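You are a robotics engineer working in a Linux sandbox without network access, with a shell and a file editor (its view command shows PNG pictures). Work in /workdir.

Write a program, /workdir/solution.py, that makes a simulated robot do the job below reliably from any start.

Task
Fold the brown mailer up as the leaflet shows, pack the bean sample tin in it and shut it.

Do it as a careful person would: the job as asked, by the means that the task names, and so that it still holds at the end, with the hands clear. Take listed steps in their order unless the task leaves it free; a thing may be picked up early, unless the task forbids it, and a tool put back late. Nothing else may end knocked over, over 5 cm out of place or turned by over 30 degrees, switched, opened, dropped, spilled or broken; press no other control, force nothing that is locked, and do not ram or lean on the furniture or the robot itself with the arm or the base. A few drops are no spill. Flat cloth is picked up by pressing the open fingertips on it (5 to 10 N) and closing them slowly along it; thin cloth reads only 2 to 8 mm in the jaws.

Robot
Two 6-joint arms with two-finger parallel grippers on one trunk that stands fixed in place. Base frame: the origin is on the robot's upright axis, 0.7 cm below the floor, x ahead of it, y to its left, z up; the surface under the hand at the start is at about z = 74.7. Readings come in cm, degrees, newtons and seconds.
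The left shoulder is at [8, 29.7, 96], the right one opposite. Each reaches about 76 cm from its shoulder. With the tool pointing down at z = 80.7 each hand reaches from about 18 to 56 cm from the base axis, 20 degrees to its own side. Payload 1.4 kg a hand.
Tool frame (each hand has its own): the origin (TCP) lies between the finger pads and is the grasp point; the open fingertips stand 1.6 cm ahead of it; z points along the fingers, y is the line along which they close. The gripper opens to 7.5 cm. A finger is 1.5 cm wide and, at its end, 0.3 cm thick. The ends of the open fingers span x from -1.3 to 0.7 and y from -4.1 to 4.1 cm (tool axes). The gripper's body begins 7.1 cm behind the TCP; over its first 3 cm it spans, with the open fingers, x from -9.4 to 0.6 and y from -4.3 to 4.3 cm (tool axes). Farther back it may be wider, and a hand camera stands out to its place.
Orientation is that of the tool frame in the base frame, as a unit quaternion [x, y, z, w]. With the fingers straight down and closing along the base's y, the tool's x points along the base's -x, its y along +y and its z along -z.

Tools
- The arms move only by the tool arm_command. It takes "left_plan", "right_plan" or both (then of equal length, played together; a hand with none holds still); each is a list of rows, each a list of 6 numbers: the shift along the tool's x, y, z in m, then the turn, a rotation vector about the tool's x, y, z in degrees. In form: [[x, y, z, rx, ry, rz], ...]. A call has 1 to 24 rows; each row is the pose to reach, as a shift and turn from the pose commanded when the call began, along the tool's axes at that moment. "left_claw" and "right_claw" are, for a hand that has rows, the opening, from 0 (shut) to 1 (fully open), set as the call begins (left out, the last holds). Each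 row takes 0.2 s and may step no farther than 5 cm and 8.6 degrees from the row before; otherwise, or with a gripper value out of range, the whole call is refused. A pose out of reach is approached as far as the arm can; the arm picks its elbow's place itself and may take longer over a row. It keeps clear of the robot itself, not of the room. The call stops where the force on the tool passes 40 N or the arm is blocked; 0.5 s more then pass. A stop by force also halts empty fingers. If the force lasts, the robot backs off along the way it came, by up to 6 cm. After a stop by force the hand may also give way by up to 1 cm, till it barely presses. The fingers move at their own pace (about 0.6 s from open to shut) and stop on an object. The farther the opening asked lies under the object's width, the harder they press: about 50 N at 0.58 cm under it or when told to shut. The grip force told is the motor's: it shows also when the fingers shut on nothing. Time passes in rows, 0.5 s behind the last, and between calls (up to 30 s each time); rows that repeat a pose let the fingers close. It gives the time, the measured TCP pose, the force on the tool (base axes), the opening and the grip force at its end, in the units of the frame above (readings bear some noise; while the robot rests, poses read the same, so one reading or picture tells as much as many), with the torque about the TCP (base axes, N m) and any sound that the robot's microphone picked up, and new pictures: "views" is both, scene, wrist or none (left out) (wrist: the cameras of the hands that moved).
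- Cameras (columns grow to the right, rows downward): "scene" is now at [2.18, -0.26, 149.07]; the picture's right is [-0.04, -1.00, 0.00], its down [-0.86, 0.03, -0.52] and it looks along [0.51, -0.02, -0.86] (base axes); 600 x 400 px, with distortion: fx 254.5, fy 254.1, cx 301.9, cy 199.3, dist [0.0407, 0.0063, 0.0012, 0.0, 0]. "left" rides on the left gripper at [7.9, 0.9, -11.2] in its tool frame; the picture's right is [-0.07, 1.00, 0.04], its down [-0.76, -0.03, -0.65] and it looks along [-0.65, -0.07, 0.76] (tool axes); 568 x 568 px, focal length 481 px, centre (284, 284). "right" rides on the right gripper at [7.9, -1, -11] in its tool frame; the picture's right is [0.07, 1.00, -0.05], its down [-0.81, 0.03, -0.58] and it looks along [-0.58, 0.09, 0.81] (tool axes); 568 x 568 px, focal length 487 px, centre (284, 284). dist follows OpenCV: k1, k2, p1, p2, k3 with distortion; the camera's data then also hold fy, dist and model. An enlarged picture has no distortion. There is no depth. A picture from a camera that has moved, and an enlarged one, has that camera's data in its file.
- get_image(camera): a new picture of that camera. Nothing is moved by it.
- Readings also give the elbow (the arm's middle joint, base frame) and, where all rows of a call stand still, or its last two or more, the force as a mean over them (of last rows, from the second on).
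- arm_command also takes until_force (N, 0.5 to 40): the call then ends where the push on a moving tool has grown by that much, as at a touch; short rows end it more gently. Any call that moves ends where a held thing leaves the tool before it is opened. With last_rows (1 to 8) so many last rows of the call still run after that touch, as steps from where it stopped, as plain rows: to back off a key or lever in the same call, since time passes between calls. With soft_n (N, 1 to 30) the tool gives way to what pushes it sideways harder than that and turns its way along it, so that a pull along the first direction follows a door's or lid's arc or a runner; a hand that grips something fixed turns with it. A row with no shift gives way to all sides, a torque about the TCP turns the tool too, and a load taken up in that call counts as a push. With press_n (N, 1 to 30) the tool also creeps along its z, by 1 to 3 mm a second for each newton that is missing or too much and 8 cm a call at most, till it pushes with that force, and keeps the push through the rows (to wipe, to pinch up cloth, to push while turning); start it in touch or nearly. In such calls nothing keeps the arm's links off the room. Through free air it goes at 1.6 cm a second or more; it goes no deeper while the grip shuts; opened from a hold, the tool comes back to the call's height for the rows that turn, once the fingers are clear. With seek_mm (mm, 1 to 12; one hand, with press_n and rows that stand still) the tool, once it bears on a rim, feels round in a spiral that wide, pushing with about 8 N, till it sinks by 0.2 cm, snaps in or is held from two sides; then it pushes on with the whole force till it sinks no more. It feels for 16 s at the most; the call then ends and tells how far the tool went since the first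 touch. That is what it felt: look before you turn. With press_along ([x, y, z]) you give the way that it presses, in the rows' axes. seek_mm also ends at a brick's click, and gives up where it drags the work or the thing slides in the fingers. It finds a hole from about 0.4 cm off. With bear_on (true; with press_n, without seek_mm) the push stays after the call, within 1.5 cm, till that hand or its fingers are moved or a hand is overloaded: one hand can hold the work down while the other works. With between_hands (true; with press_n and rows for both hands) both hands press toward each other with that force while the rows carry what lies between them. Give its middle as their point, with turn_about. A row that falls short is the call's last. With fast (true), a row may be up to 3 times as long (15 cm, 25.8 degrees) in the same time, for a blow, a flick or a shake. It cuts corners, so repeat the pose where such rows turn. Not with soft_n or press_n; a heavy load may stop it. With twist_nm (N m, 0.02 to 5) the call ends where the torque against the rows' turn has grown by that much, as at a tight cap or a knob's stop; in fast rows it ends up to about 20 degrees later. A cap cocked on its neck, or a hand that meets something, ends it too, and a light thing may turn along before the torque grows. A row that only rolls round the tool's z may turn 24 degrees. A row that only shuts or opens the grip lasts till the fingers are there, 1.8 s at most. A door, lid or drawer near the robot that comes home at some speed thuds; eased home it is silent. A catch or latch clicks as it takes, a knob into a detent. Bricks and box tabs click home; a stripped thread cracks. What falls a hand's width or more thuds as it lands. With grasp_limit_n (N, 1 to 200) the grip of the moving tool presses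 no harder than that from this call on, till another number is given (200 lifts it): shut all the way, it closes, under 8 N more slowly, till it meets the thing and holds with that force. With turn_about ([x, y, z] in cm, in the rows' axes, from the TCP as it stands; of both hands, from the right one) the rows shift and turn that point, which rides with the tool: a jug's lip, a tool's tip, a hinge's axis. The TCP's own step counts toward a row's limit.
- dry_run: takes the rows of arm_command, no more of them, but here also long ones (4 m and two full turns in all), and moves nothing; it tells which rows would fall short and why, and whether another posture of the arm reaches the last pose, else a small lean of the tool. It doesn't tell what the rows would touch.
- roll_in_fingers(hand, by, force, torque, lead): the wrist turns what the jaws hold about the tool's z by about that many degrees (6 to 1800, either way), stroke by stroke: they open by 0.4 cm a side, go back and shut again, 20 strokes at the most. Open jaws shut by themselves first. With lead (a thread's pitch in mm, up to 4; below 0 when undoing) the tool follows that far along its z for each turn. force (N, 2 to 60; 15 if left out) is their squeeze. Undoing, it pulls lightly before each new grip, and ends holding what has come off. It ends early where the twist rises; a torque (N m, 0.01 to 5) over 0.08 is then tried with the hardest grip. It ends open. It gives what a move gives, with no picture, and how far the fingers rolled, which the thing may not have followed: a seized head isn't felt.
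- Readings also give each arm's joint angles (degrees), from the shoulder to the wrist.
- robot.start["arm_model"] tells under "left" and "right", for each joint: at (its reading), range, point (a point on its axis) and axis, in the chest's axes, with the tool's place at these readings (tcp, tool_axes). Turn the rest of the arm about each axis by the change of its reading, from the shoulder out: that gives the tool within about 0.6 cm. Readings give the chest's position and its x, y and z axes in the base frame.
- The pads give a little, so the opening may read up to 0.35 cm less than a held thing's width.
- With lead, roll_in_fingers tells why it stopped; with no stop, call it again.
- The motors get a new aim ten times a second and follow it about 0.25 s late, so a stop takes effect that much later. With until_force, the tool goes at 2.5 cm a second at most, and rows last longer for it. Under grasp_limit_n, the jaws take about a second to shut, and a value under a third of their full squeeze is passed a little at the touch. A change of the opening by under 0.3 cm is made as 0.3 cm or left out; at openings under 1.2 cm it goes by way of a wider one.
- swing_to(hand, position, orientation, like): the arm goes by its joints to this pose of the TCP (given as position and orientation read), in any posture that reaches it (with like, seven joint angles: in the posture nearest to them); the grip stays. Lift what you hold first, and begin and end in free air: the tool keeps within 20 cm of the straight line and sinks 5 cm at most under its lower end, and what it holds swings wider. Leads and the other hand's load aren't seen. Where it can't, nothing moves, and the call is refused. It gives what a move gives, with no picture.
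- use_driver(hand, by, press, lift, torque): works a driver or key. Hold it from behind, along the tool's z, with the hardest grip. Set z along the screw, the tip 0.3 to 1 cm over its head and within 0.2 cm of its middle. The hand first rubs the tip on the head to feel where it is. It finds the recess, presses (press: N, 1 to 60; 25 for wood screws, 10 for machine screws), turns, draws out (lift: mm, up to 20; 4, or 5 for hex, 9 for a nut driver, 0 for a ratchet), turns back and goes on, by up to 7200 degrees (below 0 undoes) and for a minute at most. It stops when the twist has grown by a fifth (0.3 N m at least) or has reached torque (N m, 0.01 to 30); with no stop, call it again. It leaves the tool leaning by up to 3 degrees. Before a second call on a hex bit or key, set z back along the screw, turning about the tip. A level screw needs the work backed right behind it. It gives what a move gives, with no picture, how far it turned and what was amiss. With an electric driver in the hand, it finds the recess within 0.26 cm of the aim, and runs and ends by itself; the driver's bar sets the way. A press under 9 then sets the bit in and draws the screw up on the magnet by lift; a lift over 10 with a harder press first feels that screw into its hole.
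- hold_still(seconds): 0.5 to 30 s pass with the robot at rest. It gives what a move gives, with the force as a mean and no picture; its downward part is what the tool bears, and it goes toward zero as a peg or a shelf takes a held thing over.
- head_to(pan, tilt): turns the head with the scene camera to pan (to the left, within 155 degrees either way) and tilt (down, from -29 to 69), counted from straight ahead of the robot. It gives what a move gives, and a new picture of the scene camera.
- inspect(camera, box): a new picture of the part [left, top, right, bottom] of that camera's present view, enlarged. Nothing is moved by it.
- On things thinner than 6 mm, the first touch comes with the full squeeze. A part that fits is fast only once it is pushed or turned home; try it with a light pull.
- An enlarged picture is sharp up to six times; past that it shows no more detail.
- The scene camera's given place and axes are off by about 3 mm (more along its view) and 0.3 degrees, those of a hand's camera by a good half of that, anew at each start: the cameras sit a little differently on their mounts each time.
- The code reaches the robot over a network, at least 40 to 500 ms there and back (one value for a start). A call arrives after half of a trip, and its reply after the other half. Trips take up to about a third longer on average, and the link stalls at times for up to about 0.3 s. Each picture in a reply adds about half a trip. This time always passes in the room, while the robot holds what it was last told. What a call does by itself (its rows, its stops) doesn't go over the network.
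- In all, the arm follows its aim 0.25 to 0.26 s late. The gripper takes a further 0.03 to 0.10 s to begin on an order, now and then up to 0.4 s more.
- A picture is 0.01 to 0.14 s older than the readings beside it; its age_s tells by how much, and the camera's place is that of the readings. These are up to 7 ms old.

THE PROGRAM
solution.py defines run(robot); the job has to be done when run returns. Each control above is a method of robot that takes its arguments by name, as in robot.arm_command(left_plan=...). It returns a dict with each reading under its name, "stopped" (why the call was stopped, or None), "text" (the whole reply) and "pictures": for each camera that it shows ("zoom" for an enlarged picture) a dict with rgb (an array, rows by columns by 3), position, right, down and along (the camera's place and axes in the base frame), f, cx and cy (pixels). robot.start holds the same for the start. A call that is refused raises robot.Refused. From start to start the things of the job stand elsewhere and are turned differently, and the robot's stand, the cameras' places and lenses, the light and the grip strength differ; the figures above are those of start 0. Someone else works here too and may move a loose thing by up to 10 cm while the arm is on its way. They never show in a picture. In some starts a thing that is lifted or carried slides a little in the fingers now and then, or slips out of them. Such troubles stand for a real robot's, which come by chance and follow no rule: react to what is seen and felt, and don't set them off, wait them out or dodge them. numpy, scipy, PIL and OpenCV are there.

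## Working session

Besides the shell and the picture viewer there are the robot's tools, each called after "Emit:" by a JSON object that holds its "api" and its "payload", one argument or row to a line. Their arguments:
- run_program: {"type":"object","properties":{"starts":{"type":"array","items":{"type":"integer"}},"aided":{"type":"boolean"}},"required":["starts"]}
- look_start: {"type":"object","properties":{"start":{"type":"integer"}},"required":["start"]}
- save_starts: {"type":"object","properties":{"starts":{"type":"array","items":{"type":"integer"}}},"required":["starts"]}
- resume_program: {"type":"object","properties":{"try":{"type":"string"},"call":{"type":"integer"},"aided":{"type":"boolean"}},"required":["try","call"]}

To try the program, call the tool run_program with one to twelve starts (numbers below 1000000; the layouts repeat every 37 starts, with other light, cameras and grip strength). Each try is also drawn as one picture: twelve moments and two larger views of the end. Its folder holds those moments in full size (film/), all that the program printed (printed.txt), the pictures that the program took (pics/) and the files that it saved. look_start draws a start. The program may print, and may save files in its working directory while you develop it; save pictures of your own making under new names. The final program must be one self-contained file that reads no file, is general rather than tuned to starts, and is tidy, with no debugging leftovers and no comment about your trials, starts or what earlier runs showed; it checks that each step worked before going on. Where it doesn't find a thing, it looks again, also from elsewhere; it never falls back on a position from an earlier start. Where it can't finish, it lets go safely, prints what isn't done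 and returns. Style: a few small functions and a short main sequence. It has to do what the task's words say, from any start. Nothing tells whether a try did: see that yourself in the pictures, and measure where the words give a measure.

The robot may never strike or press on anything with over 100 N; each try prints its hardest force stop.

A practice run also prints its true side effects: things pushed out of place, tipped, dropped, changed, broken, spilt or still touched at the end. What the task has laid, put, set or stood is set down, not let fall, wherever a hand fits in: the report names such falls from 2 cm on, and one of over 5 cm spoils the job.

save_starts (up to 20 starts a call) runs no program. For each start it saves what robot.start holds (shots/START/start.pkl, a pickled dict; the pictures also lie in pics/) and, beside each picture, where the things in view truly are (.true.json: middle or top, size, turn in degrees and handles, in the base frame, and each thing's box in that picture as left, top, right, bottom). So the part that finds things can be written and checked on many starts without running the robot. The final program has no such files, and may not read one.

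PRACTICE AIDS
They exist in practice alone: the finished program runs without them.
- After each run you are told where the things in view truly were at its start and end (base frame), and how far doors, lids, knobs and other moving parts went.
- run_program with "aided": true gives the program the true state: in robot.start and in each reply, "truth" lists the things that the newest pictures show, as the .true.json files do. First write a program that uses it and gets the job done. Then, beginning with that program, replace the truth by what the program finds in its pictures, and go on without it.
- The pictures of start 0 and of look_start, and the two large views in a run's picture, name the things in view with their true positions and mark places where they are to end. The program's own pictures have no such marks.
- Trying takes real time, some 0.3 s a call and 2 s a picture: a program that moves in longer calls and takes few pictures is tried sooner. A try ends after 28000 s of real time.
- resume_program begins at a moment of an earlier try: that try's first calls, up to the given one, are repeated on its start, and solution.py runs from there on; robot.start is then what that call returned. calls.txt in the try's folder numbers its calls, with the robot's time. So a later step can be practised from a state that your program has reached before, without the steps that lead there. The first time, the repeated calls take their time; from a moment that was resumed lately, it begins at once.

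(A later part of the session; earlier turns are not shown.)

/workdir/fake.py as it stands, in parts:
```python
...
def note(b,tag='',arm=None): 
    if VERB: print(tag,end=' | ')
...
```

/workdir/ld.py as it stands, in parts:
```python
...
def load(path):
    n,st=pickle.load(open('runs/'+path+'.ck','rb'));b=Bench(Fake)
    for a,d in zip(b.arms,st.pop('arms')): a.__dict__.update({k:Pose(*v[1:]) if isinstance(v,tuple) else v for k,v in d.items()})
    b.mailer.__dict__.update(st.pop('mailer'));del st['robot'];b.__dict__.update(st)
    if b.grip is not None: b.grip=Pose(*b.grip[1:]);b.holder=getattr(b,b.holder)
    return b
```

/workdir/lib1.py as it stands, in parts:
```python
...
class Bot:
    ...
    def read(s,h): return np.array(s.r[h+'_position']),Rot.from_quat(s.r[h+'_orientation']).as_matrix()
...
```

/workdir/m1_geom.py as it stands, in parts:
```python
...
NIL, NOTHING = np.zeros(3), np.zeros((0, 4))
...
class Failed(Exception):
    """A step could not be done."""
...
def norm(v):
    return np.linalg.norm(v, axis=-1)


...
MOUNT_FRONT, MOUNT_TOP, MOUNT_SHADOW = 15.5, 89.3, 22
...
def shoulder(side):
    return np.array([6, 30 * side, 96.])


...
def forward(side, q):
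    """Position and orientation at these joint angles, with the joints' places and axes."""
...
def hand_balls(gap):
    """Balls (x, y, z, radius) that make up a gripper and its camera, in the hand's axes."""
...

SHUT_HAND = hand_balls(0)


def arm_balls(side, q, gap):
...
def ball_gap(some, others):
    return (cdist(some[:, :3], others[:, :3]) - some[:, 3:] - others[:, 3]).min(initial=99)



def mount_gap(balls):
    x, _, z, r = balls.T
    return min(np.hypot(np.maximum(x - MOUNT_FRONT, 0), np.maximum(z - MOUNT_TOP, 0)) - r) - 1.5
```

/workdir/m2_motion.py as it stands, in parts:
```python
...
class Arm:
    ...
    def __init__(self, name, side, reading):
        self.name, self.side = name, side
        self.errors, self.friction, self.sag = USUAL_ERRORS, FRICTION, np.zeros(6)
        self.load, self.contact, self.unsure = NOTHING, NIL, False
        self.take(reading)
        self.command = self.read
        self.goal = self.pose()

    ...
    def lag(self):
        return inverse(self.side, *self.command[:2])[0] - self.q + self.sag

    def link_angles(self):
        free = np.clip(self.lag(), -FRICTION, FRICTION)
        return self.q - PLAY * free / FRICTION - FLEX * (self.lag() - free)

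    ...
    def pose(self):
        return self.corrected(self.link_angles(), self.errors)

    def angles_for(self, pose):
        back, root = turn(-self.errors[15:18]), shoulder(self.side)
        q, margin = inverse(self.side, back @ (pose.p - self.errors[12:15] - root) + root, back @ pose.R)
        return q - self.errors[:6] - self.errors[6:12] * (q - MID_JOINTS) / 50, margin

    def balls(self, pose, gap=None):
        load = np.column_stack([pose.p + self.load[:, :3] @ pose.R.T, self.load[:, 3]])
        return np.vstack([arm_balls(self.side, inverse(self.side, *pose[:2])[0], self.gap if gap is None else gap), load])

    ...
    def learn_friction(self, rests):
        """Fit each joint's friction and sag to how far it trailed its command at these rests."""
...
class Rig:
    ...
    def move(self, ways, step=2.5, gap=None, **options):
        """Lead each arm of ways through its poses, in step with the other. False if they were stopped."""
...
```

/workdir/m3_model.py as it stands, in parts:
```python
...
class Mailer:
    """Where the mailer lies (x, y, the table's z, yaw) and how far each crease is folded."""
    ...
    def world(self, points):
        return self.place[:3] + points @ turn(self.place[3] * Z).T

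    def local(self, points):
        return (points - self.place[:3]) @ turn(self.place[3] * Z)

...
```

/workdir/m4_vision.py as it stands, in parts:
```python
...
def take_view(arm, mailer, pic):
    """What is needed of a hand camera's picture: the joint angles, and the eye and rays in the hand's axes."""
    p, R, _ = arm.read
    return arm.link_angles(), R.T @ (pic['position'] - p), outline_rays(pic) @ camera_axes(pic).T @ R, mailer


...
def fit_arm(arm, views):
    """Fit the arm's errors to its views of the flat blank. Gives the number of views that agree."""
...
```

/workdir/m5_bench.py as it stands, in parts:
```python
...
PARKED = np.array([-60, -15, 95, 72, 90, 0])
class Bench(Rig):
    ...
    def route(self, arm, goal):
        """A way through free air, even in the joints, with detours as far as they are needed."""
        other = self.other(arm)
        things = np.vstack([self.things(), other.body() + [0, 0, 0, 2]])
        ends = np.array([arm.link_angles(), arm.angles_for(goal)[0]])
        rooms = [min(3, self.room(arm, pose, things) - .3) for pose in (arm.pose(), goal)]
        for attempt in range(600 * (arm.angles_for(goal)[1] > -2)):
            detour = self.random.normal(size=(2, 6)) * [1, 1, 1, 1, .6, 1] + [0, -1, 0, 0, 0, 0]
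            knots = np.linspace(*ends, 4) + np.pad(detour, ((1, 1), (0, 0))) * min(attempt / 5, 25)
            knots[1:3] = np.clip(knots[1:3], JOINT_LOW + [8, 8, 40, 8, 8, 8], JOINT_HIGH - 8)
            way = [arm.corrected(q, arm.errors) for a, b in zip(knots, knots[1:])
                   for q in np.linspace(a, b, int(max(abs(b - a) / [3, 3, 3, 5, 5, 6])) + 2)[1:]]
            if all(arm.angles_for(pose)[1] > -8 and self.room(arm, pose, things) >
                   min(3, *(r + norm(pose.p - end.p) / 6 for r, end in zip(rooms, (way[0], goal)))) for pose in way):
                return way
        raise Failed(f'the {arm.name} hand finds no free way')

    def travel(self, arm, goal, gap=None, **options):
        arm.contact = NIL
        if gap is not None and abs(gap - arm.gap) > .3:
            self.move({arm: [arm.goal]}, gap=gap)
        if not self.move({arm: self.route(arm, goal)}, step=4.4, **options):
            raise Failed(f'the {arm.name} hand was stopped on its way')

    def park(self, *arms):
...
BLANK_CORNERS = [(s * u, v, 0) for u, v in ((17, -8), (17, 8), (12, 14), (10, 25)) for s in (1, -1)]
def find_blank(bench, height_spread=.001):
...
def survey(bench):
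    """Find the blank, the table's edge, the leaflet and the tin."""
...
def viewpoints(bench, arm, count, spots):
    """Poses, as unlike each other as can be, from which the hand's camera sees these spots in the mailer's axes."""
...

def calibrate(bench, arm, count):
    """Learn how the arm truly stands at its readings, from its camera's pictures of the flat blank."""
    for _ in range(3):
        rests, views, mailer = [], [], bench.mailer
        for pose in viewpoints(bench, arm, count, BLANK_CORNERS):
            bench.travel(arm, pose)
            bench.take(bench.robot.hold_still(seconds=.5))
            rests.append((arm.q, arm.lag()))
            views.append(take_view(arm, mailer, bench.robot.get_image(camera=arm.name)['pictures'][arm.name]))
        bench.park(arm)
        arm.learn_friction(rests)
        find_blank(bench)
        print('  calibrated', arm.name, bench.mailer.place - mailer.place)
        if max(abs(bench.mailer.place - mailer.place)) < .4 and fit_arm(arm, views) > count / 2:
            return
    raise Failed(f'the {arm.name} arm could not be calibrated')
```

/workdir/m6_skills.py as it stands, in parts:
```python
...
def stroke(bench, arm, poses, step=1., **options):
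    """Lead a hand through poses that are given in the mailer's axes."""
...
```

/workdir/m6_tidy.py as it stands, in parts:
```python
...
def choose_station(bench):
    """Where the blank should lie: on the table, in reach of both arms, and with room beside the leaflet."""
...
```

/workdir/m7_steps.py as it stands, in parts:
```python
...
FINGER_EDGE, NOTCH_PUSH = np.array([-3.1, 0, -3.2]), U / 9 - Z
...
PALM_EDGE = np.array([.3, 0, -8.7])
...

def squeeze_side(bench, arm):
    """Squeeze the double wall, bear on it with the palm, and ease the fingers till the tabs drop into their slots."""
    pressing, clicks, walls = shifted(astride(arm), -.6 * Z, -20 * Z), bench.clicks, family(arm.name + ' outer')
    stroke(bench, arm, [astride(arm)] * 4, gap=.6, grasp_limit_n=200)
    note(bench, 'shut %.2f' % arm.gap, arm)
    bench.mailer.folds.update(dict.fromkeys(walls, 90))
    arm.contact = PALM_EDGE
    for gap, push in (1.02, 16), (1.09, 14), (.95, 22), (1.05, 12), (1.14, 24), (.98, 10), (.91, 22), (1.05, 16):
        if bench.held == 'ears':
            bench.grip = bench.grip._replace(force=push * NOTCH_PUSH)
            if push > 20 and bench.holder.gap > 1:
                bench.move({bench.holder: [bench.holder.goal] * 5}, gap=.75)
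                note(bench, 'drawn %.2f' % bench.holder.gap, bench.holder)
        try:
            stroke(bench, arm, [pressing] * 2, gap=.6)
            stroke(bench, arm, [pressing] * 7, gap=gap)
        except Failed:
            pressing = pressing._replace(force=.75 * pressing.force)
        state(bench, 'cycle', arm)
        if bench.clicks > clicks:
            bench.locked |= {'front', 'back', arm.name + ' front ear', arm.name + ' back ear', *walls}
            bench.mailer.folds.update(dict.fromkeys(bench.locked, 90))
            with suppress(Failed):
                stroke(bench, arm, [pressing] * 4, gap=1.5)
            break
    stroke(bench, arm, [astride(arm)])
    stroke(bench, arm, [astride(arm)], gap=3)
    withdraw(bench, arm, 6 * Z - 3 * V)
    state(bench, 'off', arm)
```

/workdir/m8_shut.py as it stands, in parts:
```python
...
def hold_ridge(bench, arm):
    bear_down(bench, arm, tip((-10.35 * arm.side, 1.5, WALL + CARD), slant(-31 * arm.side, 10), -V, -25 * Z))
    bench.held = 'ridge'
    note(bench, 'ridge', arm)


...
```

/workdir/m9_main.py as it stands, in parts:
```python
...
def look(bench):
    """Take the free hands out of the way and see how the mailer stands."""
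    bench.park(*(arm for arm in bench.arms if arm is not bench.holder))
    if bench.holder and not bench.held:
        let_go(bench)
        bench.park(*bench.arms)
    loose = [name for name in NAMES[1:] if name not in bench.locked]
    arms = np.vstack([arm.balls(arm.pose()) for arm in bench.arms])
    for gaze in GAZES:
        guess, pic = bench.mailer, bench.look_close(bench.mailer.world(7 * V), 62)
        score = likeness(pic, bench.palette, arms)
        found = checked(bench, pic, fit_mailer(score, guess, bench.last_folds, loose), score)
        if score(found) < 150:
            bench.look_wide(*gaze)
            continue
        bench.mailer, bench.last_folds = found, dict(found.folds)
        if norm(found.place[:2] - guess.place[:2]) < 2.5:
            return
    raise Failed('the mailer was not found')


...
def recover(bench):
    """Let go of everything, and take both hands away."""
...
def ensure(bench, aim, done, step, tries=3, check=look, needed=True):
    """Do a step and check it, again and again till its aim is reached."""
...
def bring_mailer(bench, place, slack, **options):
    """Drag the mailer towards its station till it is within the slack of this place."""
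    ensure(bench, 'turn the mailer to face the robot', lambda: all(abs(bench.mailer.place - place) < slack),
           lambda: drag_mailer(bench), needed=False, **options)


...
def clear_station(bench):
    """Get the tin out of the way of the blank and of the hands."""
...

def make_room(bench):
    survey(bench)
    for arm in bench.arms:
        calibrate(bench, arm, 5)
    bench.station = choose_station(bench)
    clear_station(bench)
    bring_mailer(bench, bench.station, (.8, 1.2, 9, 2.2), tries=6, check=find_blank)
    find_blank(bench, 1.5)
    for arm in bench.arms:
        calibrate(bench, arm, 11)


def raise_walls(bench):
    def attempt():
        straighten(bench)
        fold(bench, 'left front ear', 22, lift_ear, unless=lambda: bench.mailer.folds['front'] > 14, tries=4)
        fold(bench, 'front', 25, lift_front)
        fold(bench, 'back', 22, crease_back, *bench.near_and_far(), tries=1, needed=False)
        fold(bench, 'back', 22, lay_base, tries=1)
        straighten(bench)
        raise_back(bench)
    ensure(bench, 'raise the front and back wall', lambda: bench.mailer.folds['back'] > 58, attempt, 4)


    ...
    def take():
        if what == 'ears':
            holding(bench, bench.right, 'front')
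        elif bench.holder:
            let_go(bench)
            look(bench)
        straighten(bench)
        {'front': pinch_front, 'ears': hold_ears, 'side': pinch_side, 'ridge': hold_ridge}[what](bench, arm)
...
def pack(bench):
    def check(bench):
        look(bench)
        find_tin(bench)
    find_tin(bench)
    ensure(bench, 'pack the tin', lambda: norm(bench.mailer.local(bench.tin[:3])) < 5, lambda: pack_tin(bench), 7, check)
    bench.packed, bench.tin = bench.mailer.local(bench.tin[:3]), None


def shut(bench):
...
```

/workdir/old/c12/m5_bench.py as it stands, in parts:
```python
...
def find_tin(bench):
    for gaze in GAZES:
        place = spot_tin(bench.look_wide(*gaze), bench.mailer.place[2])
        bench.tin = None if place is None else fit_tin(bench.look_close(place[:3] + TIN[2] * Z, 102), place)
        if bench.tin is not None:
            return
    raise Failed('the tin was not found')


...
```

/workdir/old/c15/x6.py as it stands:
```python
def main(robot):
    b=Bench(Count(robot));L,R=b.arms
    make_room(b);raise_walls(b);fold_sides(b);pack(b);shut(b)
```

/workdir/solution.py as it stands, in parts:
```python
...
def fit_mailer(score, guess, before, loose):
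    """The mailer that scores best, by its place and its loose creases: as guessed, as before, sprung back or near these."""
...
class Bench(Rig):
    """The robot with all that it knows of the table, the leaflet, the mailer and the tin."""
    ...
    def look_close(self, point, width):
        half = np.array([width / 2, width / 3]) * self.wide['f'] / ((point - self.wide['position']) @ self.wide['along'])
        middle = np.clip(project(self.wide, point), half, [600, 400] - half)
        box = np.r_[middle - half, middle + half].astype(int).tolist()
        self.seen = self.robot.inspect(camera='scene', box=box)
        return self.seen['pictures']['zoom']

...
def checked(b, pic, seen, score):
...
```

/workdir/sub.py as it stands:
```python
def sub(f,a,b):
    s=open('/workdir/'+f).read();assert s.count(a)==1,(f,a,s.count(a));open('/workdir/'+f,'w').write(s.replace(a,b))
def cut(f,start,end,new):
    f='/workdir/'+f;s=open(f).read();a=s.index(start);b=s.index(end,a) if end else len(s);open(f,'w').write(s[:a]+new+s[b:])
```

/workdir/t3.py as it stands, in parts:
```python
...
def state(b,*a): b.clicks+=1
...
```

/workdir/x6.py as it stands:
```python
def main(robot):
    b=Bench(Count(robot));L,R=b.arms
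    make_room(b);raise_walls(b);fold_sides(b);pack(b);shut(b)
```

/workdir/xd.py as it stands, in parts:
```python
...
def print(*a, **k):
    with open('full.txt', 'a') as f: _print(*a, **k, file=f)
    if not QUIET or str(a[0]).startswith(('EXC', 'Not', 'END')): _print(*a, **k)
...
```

```bash
cd /workdir && mkdir -p old/c17 && cp m[1-9]_*.py xd.py old/c17/ && cat m3_model.py && grep -h -n "robot's body\|LIMIT" runs/11[0-3]*/full.txt | cut -c1-260 | sort | uniq -c | sort -rn | head -20; cat ft sm
```

```text
# ---------------------------------------------------------------- the mailer

TABLE_GUESS = 74.2
TIN, LABEL = (12.5, 5.5, 3.4), (4.4, 7.5)
CARD = .3
HALF_WIDTH, HALF_DEPTH, WALL = 10.85, 6.65, 6.25
Panel = namedtuple('Panel', 'parent hinge out corners')


def make_panels():
    """Each panel of the flat blank: its parent, a point of its crease, the way it extends, its corners."""
    def both(half):
        return half + [(-u, v) for u, v in half[::-1]]

    ear = [(10.5, 6.95), (16.3, 6.95), (16.65, 7.3), (16.65, 11.15), (14.2, 12.48), (10.5, 12.73)]
    table = {
        'base': (None, NIL, NIL, both([(10.85, -6.65), (10.85, 6.65)])),
        'front': ('base', 6.65, -V, both([(.4, -11.93), (.85, -12.28), (1.05, -12.9), (10.5, -12.9), (10.5, -6.65)])),
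        'back': ('base', 6.65, V, both([(10.5, 6.65), (10.5, 12.9)])),
        'lid': ('back', 12.9, V, both([(9.7, 12.9), (9.7, 25.85)])),
        'tuck': ('lid', 25.85, V, both([(9.25, 25.85), (9.25, 29.3), (9.08, 30.2), (8.58, 30.93), (7.85, 31.43),
                                        (6.95, 31.6)]))}
    for side, s in (('right ', 1), ('left ', -1)):
        for name, (parent, crease, corners) in {
            'outer': ('base', 10.85, [(10.85, -6.65), (11.3, -6.8), (17.1, -6.8), (17.1, 6.8), (11.3, 6.8),
                                      (10.85, 6.65)]),
            'top': (side + 'outer', 17.1, [(17.1, -6.4), (17.8, -6.4), (17.8, 6.4), (17.1, 6.4)]),
            'inner': (side + 'top', 17.8, [(u, v) for v, u in both([(6.4, 17.8), (6.08, 23.85), (4.75, 23.85),
                                                                    (4.5, 24.15), (2.45, 24.15), (2.2, 23.85)])]),
            'back ear': ('back', 10.5, ear),
            'front ear': ('front', 10.5, [(u, -v) for u, v in ear]),
            'wing': ('lid', 9.7, [(9.7, 13.2), (10.6, 13.36), (11.5, 13.85), (12.4, 14.62), (13.3, 15.72),
                                  (14.2, 17.1), (15.05, 18.7), (15.05, 23.35), (9.7, 25.25)])}.items():
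            table[side + name] = (parent, crease, s * U, [(s * u, v) for u, v in corners])
    return {name: Panel(parent, crease * out + CARD / 2 * Z, out, np.array([(u, v, CARD / 2) for u, v in corners]))
            for name, (parent, crease, out, corners) in table.items()}


def rim_points(corners):
    return np.vstack([np.linspace(a, b, int(norm(b - a)) + 1, endpoint=False)
                      for a, b in zip(corners, np.roll(corners, -1, 0))])


def cover(corners):
    """Points spread over a panel and along its rim."""
    inside = [(u, v, CARD / 2) for u, v in product(np.arange(-24, 32, 1.2), repeat=2)
              if cv2.pointPolygonTest(np.float32(corners[:, :2]), (u, v), True) > .5]
    return np.array([*rim_points(corners), *inside])


PANELS = make_panels()
COVER = {name: cover(panel.corners) for name, panel in PANELS.items()}


def family(name):
    """A panel and all that hangs on it."""
    return [name] + [kin for child in PANELS if PANELS[child].parent == name for kin in family(child)]


RIMS = {name: ConvexHull(np.vstack([PANELS[kin].corners[:, :2] for kin in family(name)])).equations for name in PANELS}


class Mailer:
    """Where the mailer lies (x, y, the table's z, yaw) and how far each crease is folded."""

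    def __init__(self, place, folds=None):
        self.place, self.folds = np.array(place, float), dict(folds or dict.fromkeys(PANELS, 0.))

    def world(self, points):
        return self.place[:3] + points @ turn(self.place[3] * Z).T

    def local(self, points):
        return (points - self.place[:3]) @ turn(self.place[3] * Z)

    def hand(self, pose):
        R = turn(self.place[3] * Z)
        return Pose(self.world(pose.p), R @ pose.R, R @ pose.force)

    def folded(self, name, points):
        """Where points of a panel of the flat blank are now, in the mailer's axes."""
        while name != 'base':
            panel = PANELS[name]
            points = panel.hinge + (points - panel.hinge) @ turn(self.folds[name] * np.cross(panel.out, Z)).T
            name = panel.parent
        return points

    def frames(self):
        """How each panel is turned and shifted from its place in the flat blank."""
        found = {'base': (np.eye(3), NIL)}
        for name, (parent, hinge, out, _) in list(PANELS.items())[1:]:
            R, t = found[parent]
            turned = R @ turn(self.folds[name] * (out[1] * U - out[0] * V))
            found[name] = turned, t + (R - turned) @ hinge
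        return map(np.array, zip(*found.values()))

    def bent(self, name, angle):
        return Mailer(self.place, {**self.folds, name: angle})

    def ways(self, name):
        """The way a panel extends now, and the way it goes when it is folded further."""
        root, out, up = self.folded(name, np.array([NIL, PANELS[name].out, Z]))
        return out - root, up - root

    def angle_of(self, name, point):
        """How far a panel would have to be folded to pass through this point."""
        out, up = self.bent(name, 0).ways(name)
        arm = point - self.folded(name, PANELS[name].hinge)
        return (atan(arm @ up, arm @ out) + 90) % 360 - 90

    def swept(self, name, top):
        return np.vstack([self.bent(name, angle).balls(family(name)) for angle in np.arange(top, self.folds[name], -12)])

    def balls(self, names=PANELS):
        points = np.vstack([self.folded(name, COVER[name]) for name in names])
        points = self.world(points[points[:, 2] > CARD])
        return np.column_stack([points, np.full(len(points), CARD)])


    def footprint(self):
        points = self.world(np.vstack([self.folded(name, COVER[name][::2]) for name in PANELS]) * (U + V) + TIN[2] / 2 * Z)
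        return np.column_stack([points, np.full(len(points), CARD)])


def tin_balls(place):
    if place is None:
        return NOTHING
    points = np.array(list(product(np.linspace(-4.8, 4.8, 5), (-1.3, 1.3), [TIN[2] / 2])))
    return np.column_stack([place[:3] + points @ turn(place[3] * Z).T, np.full(len(points), 2.)])
      1 329:  LIMIT right [ 14.3  37.4 140.  -88.   32.2 -87.9]
      1 317:  LIMIT right [-19.7 -49.  114.   61.7  97.9  34.7]
      1 317:  LIMIT left [ 12.7  33.4 144.4 -88.   36.8 -91.6]
      1 313:  LIMIT right [ 13.9  37.4 136.1 -87.5  29.5 -91.2]
      1 310:  LIMIT right [ 11.8 -47.1 101.2  56.8  93.4  17.8]
      1 309:  >> right hand out of reach, approached as far as the arm can: row 12 (row 12: the arm would meet the robot's body; short by 0.4 cm and 1.0 degrees)
      1 292:  LIMIT right [-18.8 -40.5  93.6  58.5  85.2  -2.1]
      1 14:  >> left hand out of reach, approached as far as the arm can: row 4 (row 4: the arm would meet the robot's body; short by 0.4 cm and 5.0 degrees)
#!/bin/sh
# ft run start [from-pattern] [to-pattern]; T=1 shows traces, VI=1 vision
sed -n "/${3:-bias\|^from}/,/${4:-^END}/p" /workdir/runs/$1_start$2/full.txt | grep -v '^EXC\|^END' | if [ -n "$T" ]; then cat; else grep -v '~ x'; fi | if [ -n "$VI" ]; then cat; else sed 's/| vision.*//'; fi | sed 's/out of reach, approached as far as the arm can//; s/  */ /g; s/\[ /[/g; s/\. / /g; s/\.\]/]/g; s/ \]/]/g; s/-0 /0 /g; s/ tilt 0//; s/fold the //; s/\([^0-9]\)0\./\1./g' | cut -c1-${W:-170}
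#!/bin/sh
# sm run: troubles of all starts
for d in /workdir/runs/$1_start*; do echo "== ${d##*_}"; awk '/^##/{a=$2} />>|Trying|ARMS|LIMIT|UNSTICK|cycle|While/ && !/heard: click/{print a, $0}' $d/full.txt | sed 's/  */ /g; s/; the commanded pose.*//' | cut -c1-${W:-130} | head -${N:-14}; done
```

```bash
cd /workdir && grep -l "robot's body" runs/*/full.txt runs/*/printed.txt 2>/dev/null | head -30; sed -n 8,20p runs/113_start38/full.txt | cut -c1-250; sed -n 305,313p runs/113_start37/full.txt | cut -c1-250; cat ld.py dl.py; tail -4 runs/113_start38/calls.txt | cut -c1-400
```

```text
runs/066_start13/full.txt
runs/068_start13/full.txt
runs/068_start2/full.txt
runs/068_start5/full.txt
runs/097_start8/full.txt
runs/113_start37/full.txt
runs/113_start38/full.txt
runs/010_start3/printed.txt
runs/024_start3/printed.txt
runs/030_start3/printed.txt
runs/053_start3/printed.txt
runs/067_start13/printed.txt
## 70 turn the mailer to face the robot 123s
  drag [ 41.8  13.3  75.4 -62.9] [-7.  19.   0.3] [7.  0.  0.3] 26
## 90 turn the mailer to face the robot 182s
  drag [ 42.    9.   75.4 -90. ] [-7.   9.5  0.3] [14.   0.   0.3] 27
## 108 turn the mailer to face the robot 236s
  drag [ 42.    9.   75.4 -90. ] [-7.   9.5  0.3] [14.  -0.   0.3] 27
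  >> left hand out of reach, approached as far as the arm can: row 4 (row 4: the arm would meet the robot's body; short by 0.4 cm and 5.0 degrees)
EXC Failed('the left hand was stopped on its way') [('main', 2093), ('make_room', 1887), ('calibrate', 925), ('travel', 826)]
END 318s
  LOOK 21 moved [ 0.4 -0.5 -2.4] back=91 lid=1 Lwing=28  | vision 656 [-0.1  0.1 -0.1] tuck 4/-1 Lwing 32/28
## 644 fold the left wing 2498s
  plan left wing [0.5 0.4 0.3 0.2 0.1 0.1 0.1 0.1 0.  0.1 0.5 2.3] [(75, 15, 40), (75, 15, 40), (60, 60, 60)]
  hold [ 2.  -0.5] [-0.2  0.4 -0.9] [ 0.4 -0.8 -0.5] -20 1.0
  >> right hand out of reach, approached as far as the arm can: row 12 (row 12: the arm would meet the robot's body; short by 0.4 cm and 1.0 degrees)
Trying to fold the left wing: the right hand was stopped on its way
  SWING left [-0.6 -0.5 -1.   1.   0.7 -1.1]
  SWING right [ 0.2  2.1 -2.9  2.  -2.5  0.1]
  LOOK 22 moved [ 0.1 -0.1 -0. ]  | vision 655 [-0.1  0.1  0.3] tuck 4/-1 Lwing 32/28
# offline: load a checkpoint ->  b=load('103_start2/c563')
exec(open('/workdir/dl.py').read())
np.set_printoptions(precision=1)
def load(path):
    n,st=pickle.load(open('runs/'+path+'.ck','rb'));b=Bench(Fake)
    for a,d in zip(b.arms,st.pop('arms')): a.__dict__.update({k:Pose(*v[1:]) if isinstance(v,tuple) else v for k,v in d.items()})
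    b.mailer.__dict__.update(st.pop('mailer'));del st['robot'];b.__dict__.update(st)
    if b.grip is not None: b.grip=Pose(*b.grip[1:]);b.holder=getattr(b,b.holder)
    return b
import glob,time,pickle,os,sys
os.chdir('/workdir')
for f in sorted(glob.glob('m[1-9]_*.py')): exec(compile(open(f).read(),f,'exec'))
np.set_printoptions(precision=2,suppress=True,linewidth=200)
START=pickle.load(open('shots/0/start.pkl','rb'))
class Fake: start=START
148 341.7 s hold_still
149 341.8 s get_image
150 343.4 s arm_command
151 346.4 s head_to
```

```bash
cd /workdir && cat > t9.py <<'E'
exec(open('dl.py').read())
def sg(side,q):
    b=arm_balls(side,np.array(q,float),0)[:-7]
    c=shoulder(side)
    col=np.array([[*c,0],[*(c-5*Z),0],[*(c+[2,0,0]),0]])
    return [round(ball_gap(b,col[k:k+1]),1) for k in range(3)], round(mount_gap(arm_balls(side,np.array(q,float),0)),1), forward(side,np.array(q,float))[0]
for s,q in ((1,[21,-19,141,46,101,-5]),(-1,[21,-50,145,32,109,0]),(1,PARKED),(-1,[-19.7,-49,114,61.7,97.9,34.7])): print(q,sg(s,q))
import glob
L=[]
for f in glob.glob('runs/11[0-3]*/log.pkl'):
    for e in pickle.load(open(f,'rb')):
        if e[1]: L.append((sg(e[0],e[3])[0][0],e[0],e[3]))
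L.sort(key=lambda t:t[0])
for l in L[:8]: print(l)
print(len(L),np.percentile([l[0] for l in L],[.1,1,5,25]))
E
python t9.py
```

```text
[21, -19, 141, 46, 101, -5] ([np.float64(6.1), np.float64(8.5), np.float64(4.2)], np.float64(4.9), array([24.56, 27.04, 87.47]))
[21, -50, 145, 32, 109, 0] ([np.float64(7.8), np.float64(10.3), np.float64(5.9)], np.float64(6.1), array([ 30.39, -27.05,  98.53]))
[-60 -15  95  72  90   0] ([np.float64(20.4), np.float64(24.6), np.float64(19.9)], np.float64(16.4), array([ 19.21,  52.87, 106.96]))
[-19.7, -49, 114, 61.7, 97.9, 34.7] ([np.float64(16.6), np.float64(21.1), np.float64(15.8)], np.float64(16.0), array([ 25.1 , -36.89, 110.81]))
(np.float64(5.9), 1, array([ 28.85, -22.32, 142.25,  47.08, 108.98,  -7.73]))
(np.float64(7.5), 1, array([ 40.68, -19.34, 140.01,  41.17,  99.98,   0.34]))
(np.float64(8.0), 1, array([ 29.81, -25.97, 141.6 ,  45.79, 102.55,  27.88]))
(np.float64(10.5), 1, array([ 39.66, -36.56, 148.66,  43.46, 100.14, -44.71]))
(np.float64(11.0), 1, array([ 44.67, -20.84, 136.42,  51.58, 109.69,  42.34]))
(np.float64(11.2), 1, array([ 40.71,  -4.06, 127.95,  50.08, 104.48,  -3.32]))
(np.float64(11.6), 1, array([ -3.14, -41.89, 154.13,  43.25,  83.23,  79.97]))
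(np.float64(12.5), 1, array([ 10.42, -25.82, 122.29,  60.24,  86.16,  16.78]))
18923 [13.59 17.2  20.   23.7 ]
```

```bash
cd /workdir && for r in 110 113; do for d in runs/${r}_start*; do echo -n "${d##*_}: "; grep -h "cycle\|drawn" $d/full.txt | awk '{printf "%s[%s %s %s/%s/%s]%s  ", $3,$4,$5,$6,$7,$8,$10}' | sed 's/\.[0-9]\([] \/]\)/\1/g' | cut -c1-420; echo; done; done | grep -v '^$'
```

```text
start1: 
start11: 1.04[91 87 90/90/89]2  1.04[90 88 90/91/88]4  
start12: 1.09[91 89 90/69/109]0  1.13[91 89 90/69/109]0  0.66[l tip [-4/-0/4]][0  0.90[89 89 90/74/105]0  1.09[89 90 90/91/87]2  1.05[89 90 90/91/87]4  
start13: 1.07[91 86 90/69/109]0  1.07[91 86 90/69/109]0  0.61[l tip [-5./-0/4]][  0.97[91 88 90/90/90]2  1.05[89 88 90/90/88]4  
start14: 
start15: 1.06[91 87 90/90/89]2  1.12[89 88 90/92/87]4  
start18: 1.03[91 88 90/91/88]2  1.03[89 88 90/90/88]4  
start2: 
start3: 0.99[91 87 89/90/89]2  1.02[89 88 90/91/87]4  
start5: 1.07[91 87 90/69/109]0  1.15[91 87 90/69/109]0  0.65[l tip [-4/-0/4]][  1.00[91 88 90/90/89]2  1.05[89 88 90/91/88]4  
start7: 1.05[91 87 90/90/89]2  1.03[89 88 90/91/88]4  
start9: 
start37: 1.05[91 90 90/90/89]2  1.09[89 90 90/69/109]2  1.09[89 90 90/69/109]2  0.96[89 90 90/91/88]4  
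start38: 
start39: 1.13[91 90 89/69/107]0  1.18[91 90 89/69/107]0  0.64[l tip [-5/-0/4]][0  1.13[91 91 89/69/107]0  1.25[91 91 89/70/105]0  1.16[91 91 89/69/107]0  1.16[91 91 89/69/107]0  0.99[91 91 89/69/109]0  1.29[91 91 89/70/104]0  0.99[91 91 89/69/109]0  1.25[91 91 89/69/106]0  0.76[l tip [-5/-0/4]][  0.92[90 91 90/69/110]0  1.26[90 91 89/69/105]0  1.18[90 91 89/69/107]0  1.15[90 91 89/69/107]0  0.90[90 91 90/69/110]0  1.20[90 91 
start42: 1.19[91 89 90/68/109]0  1.04[91 89 89/90/90]2  0.99[89 89 90/91/88]4  
start44: 0.99[91 88 90/91/88]2  1.06[89 88 90/91/87]4  
start45: 1.06[91 88 90/90/88]2  1.06[89 88 89/90/89]4  
start46: 0.99[91 88 89/89/90]2  1.06[89 88 90/91/87]4  
start47: 1.06[91 87 89/90/88]2  1.09[89 88 90/91/88]4  
start49: 1.07[91 89 90/91/87]2  1.12[89 89 90/68/109]2  1.07[89 89 90/90/89]4  
start50: 1.06[91 88 89/69/109]0  1.06[91 87 90/69/109]0  0.62[l tip [-5/-0/4]][0  0.95[90 89 90/91/89]2  1.04[89 89 90/91/88]4  
start51: 1.07[91 86 89/91/87]2  1.04[89 88 90/91/87]4  
start53: 1.08[91 89 89/69/109]0  1.03[91 89 89/91/88]2  1.06[89 89 90/90/89]4  
```

```bash
cd /workdir && cat > t9.py <<'E'
exec(open('ld.py').read())
for d in sorted(glob.glob('runs/11[0-3]_*')):
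    o=[]
    for c in sorted(glob.glob(d+'/c*.ck'),key=lambda s:int(s.split('/c')[-1][:-3]))[-6:]:
        b=load(c[5:-3])
        if b.held=='ridge':
            tr=Mailer(b.tp[:4]+b.bias)
            o.append('%s %s'%(b.holder.name[0],np.round(b.mailer.local(b.holder.pose().p),2)))
    if o: print(d[5:],*o)
E
python t9.py; grep -h " ridge " runs/11[0-3]*/full.txt | cut -c1-70 | grep tip
```

```text
110_start11 l [-10.3   1.2   6.5] l [-10.3   1.2   6.5]
110_start12 l [-10.4   1.1   6.3] l [-10.4   1.    6.3]
110_start13 r [10.4  0.8  6.4] r [10.5  0.9  6.4]
110_start15 l [-10.3   0.9   6. ] l [-10.4   0.9   6. ]
110_start18 l [-10.2   1.    6.4] l [-10.2   1.    6.4]
110_start3 r [10.3  0.8  6.3] r [10.3  0.8  6.3]
110_start5 l [-10.3   0.9   6.5] l [-10.2   0.9   6.5]
110_start7 l [-10.4   1.1   6.5] l [-10.4   1.1   6.5]
113_start37 r [10.6  1.3  6.3] r [10.5  1.2  6.3]
113_start42 l [-10.4   1.2   6.5] l [-10.5   1.2   6.5]
113_start44 r [10.3  1.1  6.5] r [10.3  1.   6.5]
113_start45 l [-10.5   0.8   6.3] l [-10.6   0.8   6.3]
113_start46 l [-10.3   1.2   6.2] l [-10.3   1.2   6.2]
113_start47 l [-10.9   1.2   6. ] l [-14.9  -4.6   0.1] l [-15.3  -8.9   0.1] l [-15.2 -12.2  -0.1]
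113_start49 l [-10.7   1.4   6.6] l [-10.8   1.4   6.5]
113_start50 r [10.5  1.1  6.4] r [10.5  1.1  6.4]
113_start51 l [-10.3   0.9   6.6] l [-10.2   1.    6.6]
113_start53 l [-10.3   1.    6.2] l [-10.3   1.1   6.3]
   666 ridge l tip [-10.3   1.    6.1] err [ 0.1 -0.5 -0.5] m59 Ltop=9
   681 ridge l tip [-10.5   1.    6. ] err [-0.2 -0.5 -0.6] m60 
   643 ridge r tip [10.5  0.7  6. ] err [ 0.2 -0.8 -0.5] m60 
   631 ridge l tip [-10.5   0.8   5.7] err [-0.1 -0.7 -0.8] m60 
   656 ridge l tip [-10.4   0.9   6. ] err [-0.  -0.6 -0.5] m60 Ltop=9
   600 ridge r tip [10.4  0.8  6. ] err [ 0.1 -0.7 -0.5] m60 
   644 ridge l tip [-10.3   0.8   6.2] err [ 0.  -0.7 -0.4] m60 
   673 ridge l tip [-10.3   0.9   6.2] err [ 0.  -0.6 -0.4] m60 
   677 ridge r tip [10.6  1.   6. ] err [ 0.3 -0.5 -0.5] m59 
   672 ridge l tip [-10.4   1.    6.2] err [-0.1 -0.5 -0.4] m59 
   631 ridge r tip [10.4  1.   6.2] err [ 0.  -0.5 -0.4] m56 
   641 ridge l tip [-10.5   0.9   6.1] err [-0.2 -0.6 -0.5] m60 
   708 ridge l tip [-10.3   1.    6. ] err [ 0.  -0.5 -0.5] m58 
   814 ridge l tip [-10.7   1.    5.9] err [-0.4 -0.5 -0.6] m57 
   748 ridge l tip [-10.7   1.1   6.2] err [-0.4 -0.4 -0.4] m60 
   674 ridge r tip [10.5  0.9  6. ] err [ 0.2 -0.6 -0.5] m60 
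   686 ridge l tip [-10.2   0.9   6.3] err [ 0.1 -0.6 -0.2] m60 
   739 ridge l tip [-10.2   0.9   6.2] err [ 0.2 -0.6 -0.3] m60 
   720 ridge l tip [-10.3   0.9   6. ] err [ 0.  -0.6 -0.5] m57 MOVED 
```

```bash
cd /workdir && cat > e.py <<'E'
from sub import *
cut('m1_geom.py','\n\ndef mount_gap',None,'''
def mount_gap(balls):
    """How far these balls are from the robot's mount and shoulders."""
    x, _, z, r = balls.T
    beam = min(np.hypot(np.maximum(x - MOUNT_FRONT, 0), np.maximum(z - MOUNT_TOP, 0)) - r) - 1.5
    return min(beam, ball_gap(balls, SHOULDERS))
''')
sub('m1_geom.py','SHUT_HAND = hand_balls(0)\n','SHUT_HAND = hand_balls(0)\nSHOULDERS = np.array([[*shoulder(side), 9] for side in (1, -1)])\n')
sub('m5_bench.py','''        ends = np.array([arm.link_angles(), arm.angles_for(goal)[0]])
''','''        ends = np.array([arm.link_angles(), arm.angles_for(goal)[0]])
        least = min(2, *(arm.angles_for(pose)[1] for pose in (arm.pose(), goal))) - 2
''')
sub('m5_bench.py','JOINT_LOW + [8, 8, 40, 8, 8, 8]','JOINT_LOW + [8, 55, 40, 8, 8, 8]')
sub('m5_bench.py','arm.angles_for(pose)[1] > -8 and','arm.angles_for(pose)[1] > least and')
cut('m5_bench.py','def calibrate',None,'''def calibrate(bench, arm, count):
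    """Learn how the arm truly stands at its readings, from its camera's pictures of the flat blank."""
    rests, views, mailer = [], [], bench.mailer
    for pose in viewpoints(bench, arm, count, BLANK_CORNERS):
        bench.travel(arm, pose)
        bench.take(bench.robot.hold_still(seconds=.5))
        rests.append((arm.q, arm.lag()))
        views.append(take_view(arm, mailer, bench.robot.get_image(camera=arm.name)['pictures'][arm.name]))
    bench.park(arm)
    arm.learn_friction(rests)
    find_blank(bench)
    print('  calibrated', arm.name, bench.mailer.place - mailer.place)
    if max(abs(bench.mailer.place - mailer.place)) > .4:
        raise Failed('the blank has moved')
    arm.good_views = fit_arm(arm, views)
''')
sub('m2_motion.py','self.load, self.contact, self.unsure = NOTHING, NIL, False','self.load, self.contact, self.unsure, self.good_views = NOTHING, NIL, False, 0')
cut('m9_main.py','def make_room','def raise_walls','''def calibrate_arms(bench, count):
    for arm in bench.arms:
        ensure(bench, f'calibrate the {arm.name} arm', lambda: arm.good_views > count / 2, lambda: calibrate(bench, arm, count),
               check=lambda bench: None)


def make_room(bench):
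    survey(bench)
    calibrate_arms(bench, 5)
    bench.station = choose_station(bench)
    clear_station(bench)
    bring_mailer(bench, bench.station, (.8, 1.2, 9, 2.2), tries=6, check=find_blank)
    find_blank(bench, 1.5)
    calibrate_arms(bench, 11)


''')
cut('m7_steps.py','    for gap, push in (1.02, 16)','        state(bench, \'cycle\'','''    for gap, push, notch in LOCKING:
        if bench.held == 'ears':
            bench.grip = bench.grip._replace(force=push * NOTCH_PUSH)
            if notch:
                bench.move({bench.holder: [bench.holder.goal] * 5}, gap=notch)
                note(bench, 'drawn %.2f' % bench.holder.gap, bench.holder)
        try:
            stroke(bench, arm, [pressing] * 2, gap=.5)
            stroke(bench, arm, [pressing] * 7, gap=gap - excess)
            excess = np.clip(excess + .7 * (arm.gap - gap), 0, .13)
        except Failed:
            pressing = pressing._replace(force=.75 * pressing.force)
''')
sub('m7_steps.py','''    arm.contact = PALM_EDGE
''','''    arm.contact, excess = PALM_EDGE, .04
''')
sub('m7_steps.py','''def squeeze_side(''','''# Each try at a lock: the fingers' gap, the push on the ears, and a new gap for the fingers between the ears.
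LOCKING = (.98, 16, 0), (1.02, 14, 0), (.95, 20, 0), (.99, 12, 1.7), (.96, 8, 0), (.98, 22, .75), (1.03, 14, 0), (.94, 22, 0)


def squeeze_side(''')
sub('m8_shut.py','-10.35 * arm.side, 1.5','-10.15 * arm.side, 1.5')
sub('m9_main.py','''    if bench.holder and not bench.held:
''','''    if bench.holder and not (bench.held and norm(bench.mailer.world(bench.grip.p) - bench.holder.pose().p) < 3):
''')
E
python e.py; cat t3.py fake.py | head -90; grep -n "def fit_arm" -A32 m4_*.py
```

```text
# commanded-pose check of the whole sequence with random arm errors: t3.py seed n ; V=step names to show prints
exec(open('/workdir/fake.py').read())
import io,contextlib
rng=np.random.default_rng(int(sys.argv[1]))
def pinch(b,arm,pose,t): stroke(b,arm,[pose],gap=.8*t)
def state(b,*a): b.clicks+=1
for it in range(int(sys.argv[2])):
    pl=(rng.choice([39,41,43][it%4==0:]),[11,-8,7,0][it%4],rng.uniform(73.2,75),rng.uniform(-95,-85))
    b=fresh(pl);L,R=b.arms
    if os.environ.get('CK'):
        st=pickle.load(open(sorted(glob.glob('runs/103_start%s/c*.ck'%os.environ['CK'].split()[it]))[0],'rb'))[1];pl=st['station']+[1.5,1,0,0];b.mailer.place=pl;b.edge=st['edge'];b.fence=st['fence'].copy();b.fence[:,3]=np.minimum(5,3+(b.fence[:,2]-pl[2])/5)
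    for a in b.arms: a.errors=USUAL_ERRORS+ERROR_SPREAD*rng.normal(size=24)*np.r_[.25,.3,.35,.7,.7,.7,np.ones(18)]
    H,A=(L,R) if pl[1]>0 else (R,L);FIRST=int((sys.argv+[0])[3])
    if FIRST: b.mailer.folds.update({n:90 for n in NAMES if n not in ['base']+family('lid')})
    print('==',np.array(pl))
    def sag(b): b.mailer.folds['back']=55
    side=lambda a,o:[(pinch_front,o),(fold_ear,a,'back'),(sag,),(fold_ear,a,'front')]
    def roll(b,a): crease_top(b,a);roll_side(b,a);squeeze_side(b,a);let_go(b)
    for f,*a in [(lift_ear,),(lift_front,),(crease_back,H,A),(raise_back,),*side(R,L),(raise_side,R),(let_go,),*side(L,R),(hold_ears,L),(lean_lid,),(roll,R),(pinch_side,R),(raise_side,L),(roll,L),(fold_wing,R),(fold_wing,L),(hold_ridge,H),(fold_tuck,A),(lower_lid,A),(tuck_in,A),(let_go,),(press_lid,H)][FIRST:]:
        o=io.StringIO();WARN.clear();IGNORE.clear()
        IGNORE.update({'lift_front':['left front ear'],'raise_back':family('lid'),'fold_ear':[a and '%s %s ear'%(a[0].name,a[-1])]}.get(f.__name__,PANELS))
        with contextlib.redirect_stdout(o):
            try:
                f(b,*a)
                b.park(*[x for x in b.arms if x is not b.holder])
                if b.holder and not b.held: let_go(b);b.park(*b.arms)
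            except (Failed,AttributeError) as e: WARN['',str(e)]=(0,0);b.holder=b.grip=b.held=None;[fmove(b,{x:[x.corrected(PARKED,x.errors)]}) for x in b.arms]
        w=' '.join('%s %s@%s'%(k[1],*v) for k,v in WARN.items())
        if f.__name__ in os.environ.get('V',''): w+=re.sub(r'\s+',' ',o.getvalue()).replace('0.','.').replace('. ',' ').replace(', ',',')
        if w: print(f.__name__,a[0].name[0] if a else '',w)
# offline kinematic check: python3 fake.py  (exec it, then call trial(fn, place, folds))
exec(open('/workdir/dl.py').read())
np.set_printoptions(precision=1)
WARN={};STEP=['']
def note(b,tag='',arm=None): 
    if VERB: print(tag,end=' | ')
VERB=False
def trace(*a): pass
def fmove(self,ways,step=2.5,gap=None,**o):
    n=max(map(len,ways.values()));w=[]
    for a in ways:
        if gap is not None:a.gap=gap
    P={a:[ways[a][min(k,len(ways[a])-1)] for k in range(n)] if a in ways else [a.goal]*n for a in self.arms}
    C={a:a.commands(P[a]) if a in ways else [a.command]*n for a in self.arms}
    g=min(min(ball_gap(self.left.balls(l),self.right.balls(r)) for l,r in zip(X[self.left],X[self.right])) for X in (P,C))
    import traceback
    at=[(f.name,f.lineno) for f in traceback.extract_stack() if f.filename.startswith(('m7','m8','m9'))][-1:]
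    def warn(k,v,lim):
        if v<lim:
            k=(STEP[0],k);WARN[k]=min(WARN.get(k,(9,)),(round(float(v),1),at[0][1] if at else 0))
    warn('ARMS',g,1.2)
    for a in ways:
        k,(q,m)=min(enumerate(inverse(a.side,*c[:2]) for c in C[a]),key=lambda t:t[1][1])
        warn('LIM'+a.name[0]+(str(1+np.argmin(np.minimum(q-JOINT_LOW,JOINT_HIGH-q))) if q[2]>40 else 'far'),m,4)
        warn('FENCE',ball_gap(np.vstack([a.balls(c) for c in P[a]]),self.fence),1)
        warn('MOUNT',mount_gap(np.vstack([a.balls(c) for c in C[a]]))+1.5,1.3)
        B=np.vstack([a.balls(c) for c in P[a]]);B=B[B[:,3]>1]
        warn('TABLE',(B[:,2]-B[:,3]).min()-self.mailer.place[2],.3)
        for nm in PANELS:
            M=self.mailer.balls([nm])
            if len(M) and nm not in IGNORE and not (a is self.holder and nm=='front'): warn(a.name[0]+':'+nm,(cdist(B[:,:3],M[:,:3])-B[:,3:]-.15).min(),0)
    for a in ways:
        a.goal=P[a][-1];a.command=C[a][-1];a.q=a.angles_for(a.goal)[0];a.read=Pose(*forward(a.side,a.q)[:2])
    return True
Rig.move=fmove;IGNORE=set()
Arm.link_angles=lambda s:s.q
def fresh(place,folds={}):
    b=Bench(Fake);b.mailer=Mailer(place);b.mailer.folds.update(folds);b.edge=((turn(30*Z)@U)[:,None],10)
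    for a in b.arms: fmove(b,{a:[a.corrected(PARKED,a.errors)]},gap=0)
    return b

def pry(bench,arm,edge,top):
    out=PANELS[edge.panel].out;reach(bench,arm,shifted(prying(bench.mailer,edge,0),1.8*out+3*Z))
    stroke(bench,arm,[prying(bench.mailer,edge,a,3) for a in range(0,top+8,5)]);withdraw(bench,arm,3*out);bench.mailer.folds[edge.panel]=settled(top+2);return top+2
m4_vision.py:213:def fit_arm(arm, views):
m4_vision.py-214-    """Fit the arm's errors to its views of the flat blank. Gives the number of views that agree."""
m4_vision.py-215-    def misfit(errors):
m4_vision.py-216-        pairs = [(camera_mount(arm, q, errors), pose) for q, pose in seen if pose is not None]
m4_vision.py-217-        return np.ravel([[a.p - b.p, turn_of(a.R @ b.R.T) / 4] for a, b in pairs])
m4_vision.py-218-    for scales in ((1.6, .6, .2, .06), (.5, .2, .06)):
m4_vision.py-219-        seen = [(view[0], locate_hand(arm, view, scales)) for view in views]
m4_vision.py-220-        arm.errors = fit(misfit, arm.errors, 12 * ERROR_SPREAD, (1, .3), USUAL_ERRORS)
m4_vision.py-221-    return np.sum(norm(misfit(arm.errors).reshape(-1, 6)) < .5)
m4_vision.py-222-
```

```bash
cd /workdir && cat >> m9_main.py <<'E'


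def run(robot):
    bench = Bench(robot)
    todo = {'laying out the blank': make_room, 'raising the long walls': raise_walls, 'locking the side walls': fold_sides,
            'packing the tin': pack, 'shutting the lid': shut}
    try:
        for stage in list(todo):
            todo[stage](bench)
            del todo[stage]
        print('The tin is packed and the mailer is shut.')
    except (Failed, robot.Refused) as trouble:
        recover(bench)
        print(f'Not done ({trouble}): {", ".join(todo)}.')
E
cat > final.py <<'E'
# build the final solution.py (no dev helpers)
import re,glob,sys
s='\n\n'.join(open(f).read().strip('\n')+'\n' for f in sorted(glob.glob('/workdir/m[1-9]_*.py')))
s='\n'.join(l for l in s.split('\n') if not re.match(r"\s*(print\('(  |station|%\.0f)|note\(|trace\(|state\(bench|begin\()",l))
def sub(a,b):
    global s; assert s.count(a)==1,a; s=s.replace(a,b)
sub('checked(bench, pic, fit_mailer(score, guess, bench.last_folds, loose), score)','fit_mailer(score, guess, bench.last_folds, loose)')
sub("""self.seen = self.robot.inspect(camera='scene', box=box)
        return self.seen['pictures']['zoom']""","return self.robot.inspect(camera='scene', box=box)['pictures']['zoom']")
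sub("bench.packed, bench.tin = bench.mailer.local(bench.tin[:3]), None","bench.tin = None")
s=re.sub(r'\n{4,}','\n\n\n',s)
compile(s,'s','exec')
open(sys.argv[1] if sys.argv[1:] else '/workdir/solution.py','w').write(s)
E
python final.py /tmp/f.py && wc /tmp/f.py && (python -m pyflakes /tmp/f.py 2>&1 | head); timeout 500 python t3.py 5 3 | cut -c1-200
```

```text
 1959 12121 93742 /tmp/f.py
python3.13: No module named pyflakes
== [ 43.   11.   74.7 -89.8]
crease_back l LIMlfar 0.5@95 LIMrfar 3.0@90
== [ 43.   -8.   74.7 -91.3]
crease_back r LIMrfar 0.0@95
fold_wing r LIMl4 2.5@52
== [ 43.    7.   73.5 -89.7]
crease_back l LIMlfar 2.5@95
```

```bash
cd /workdir && ./mk x6.py
```

```text
(no output)
```

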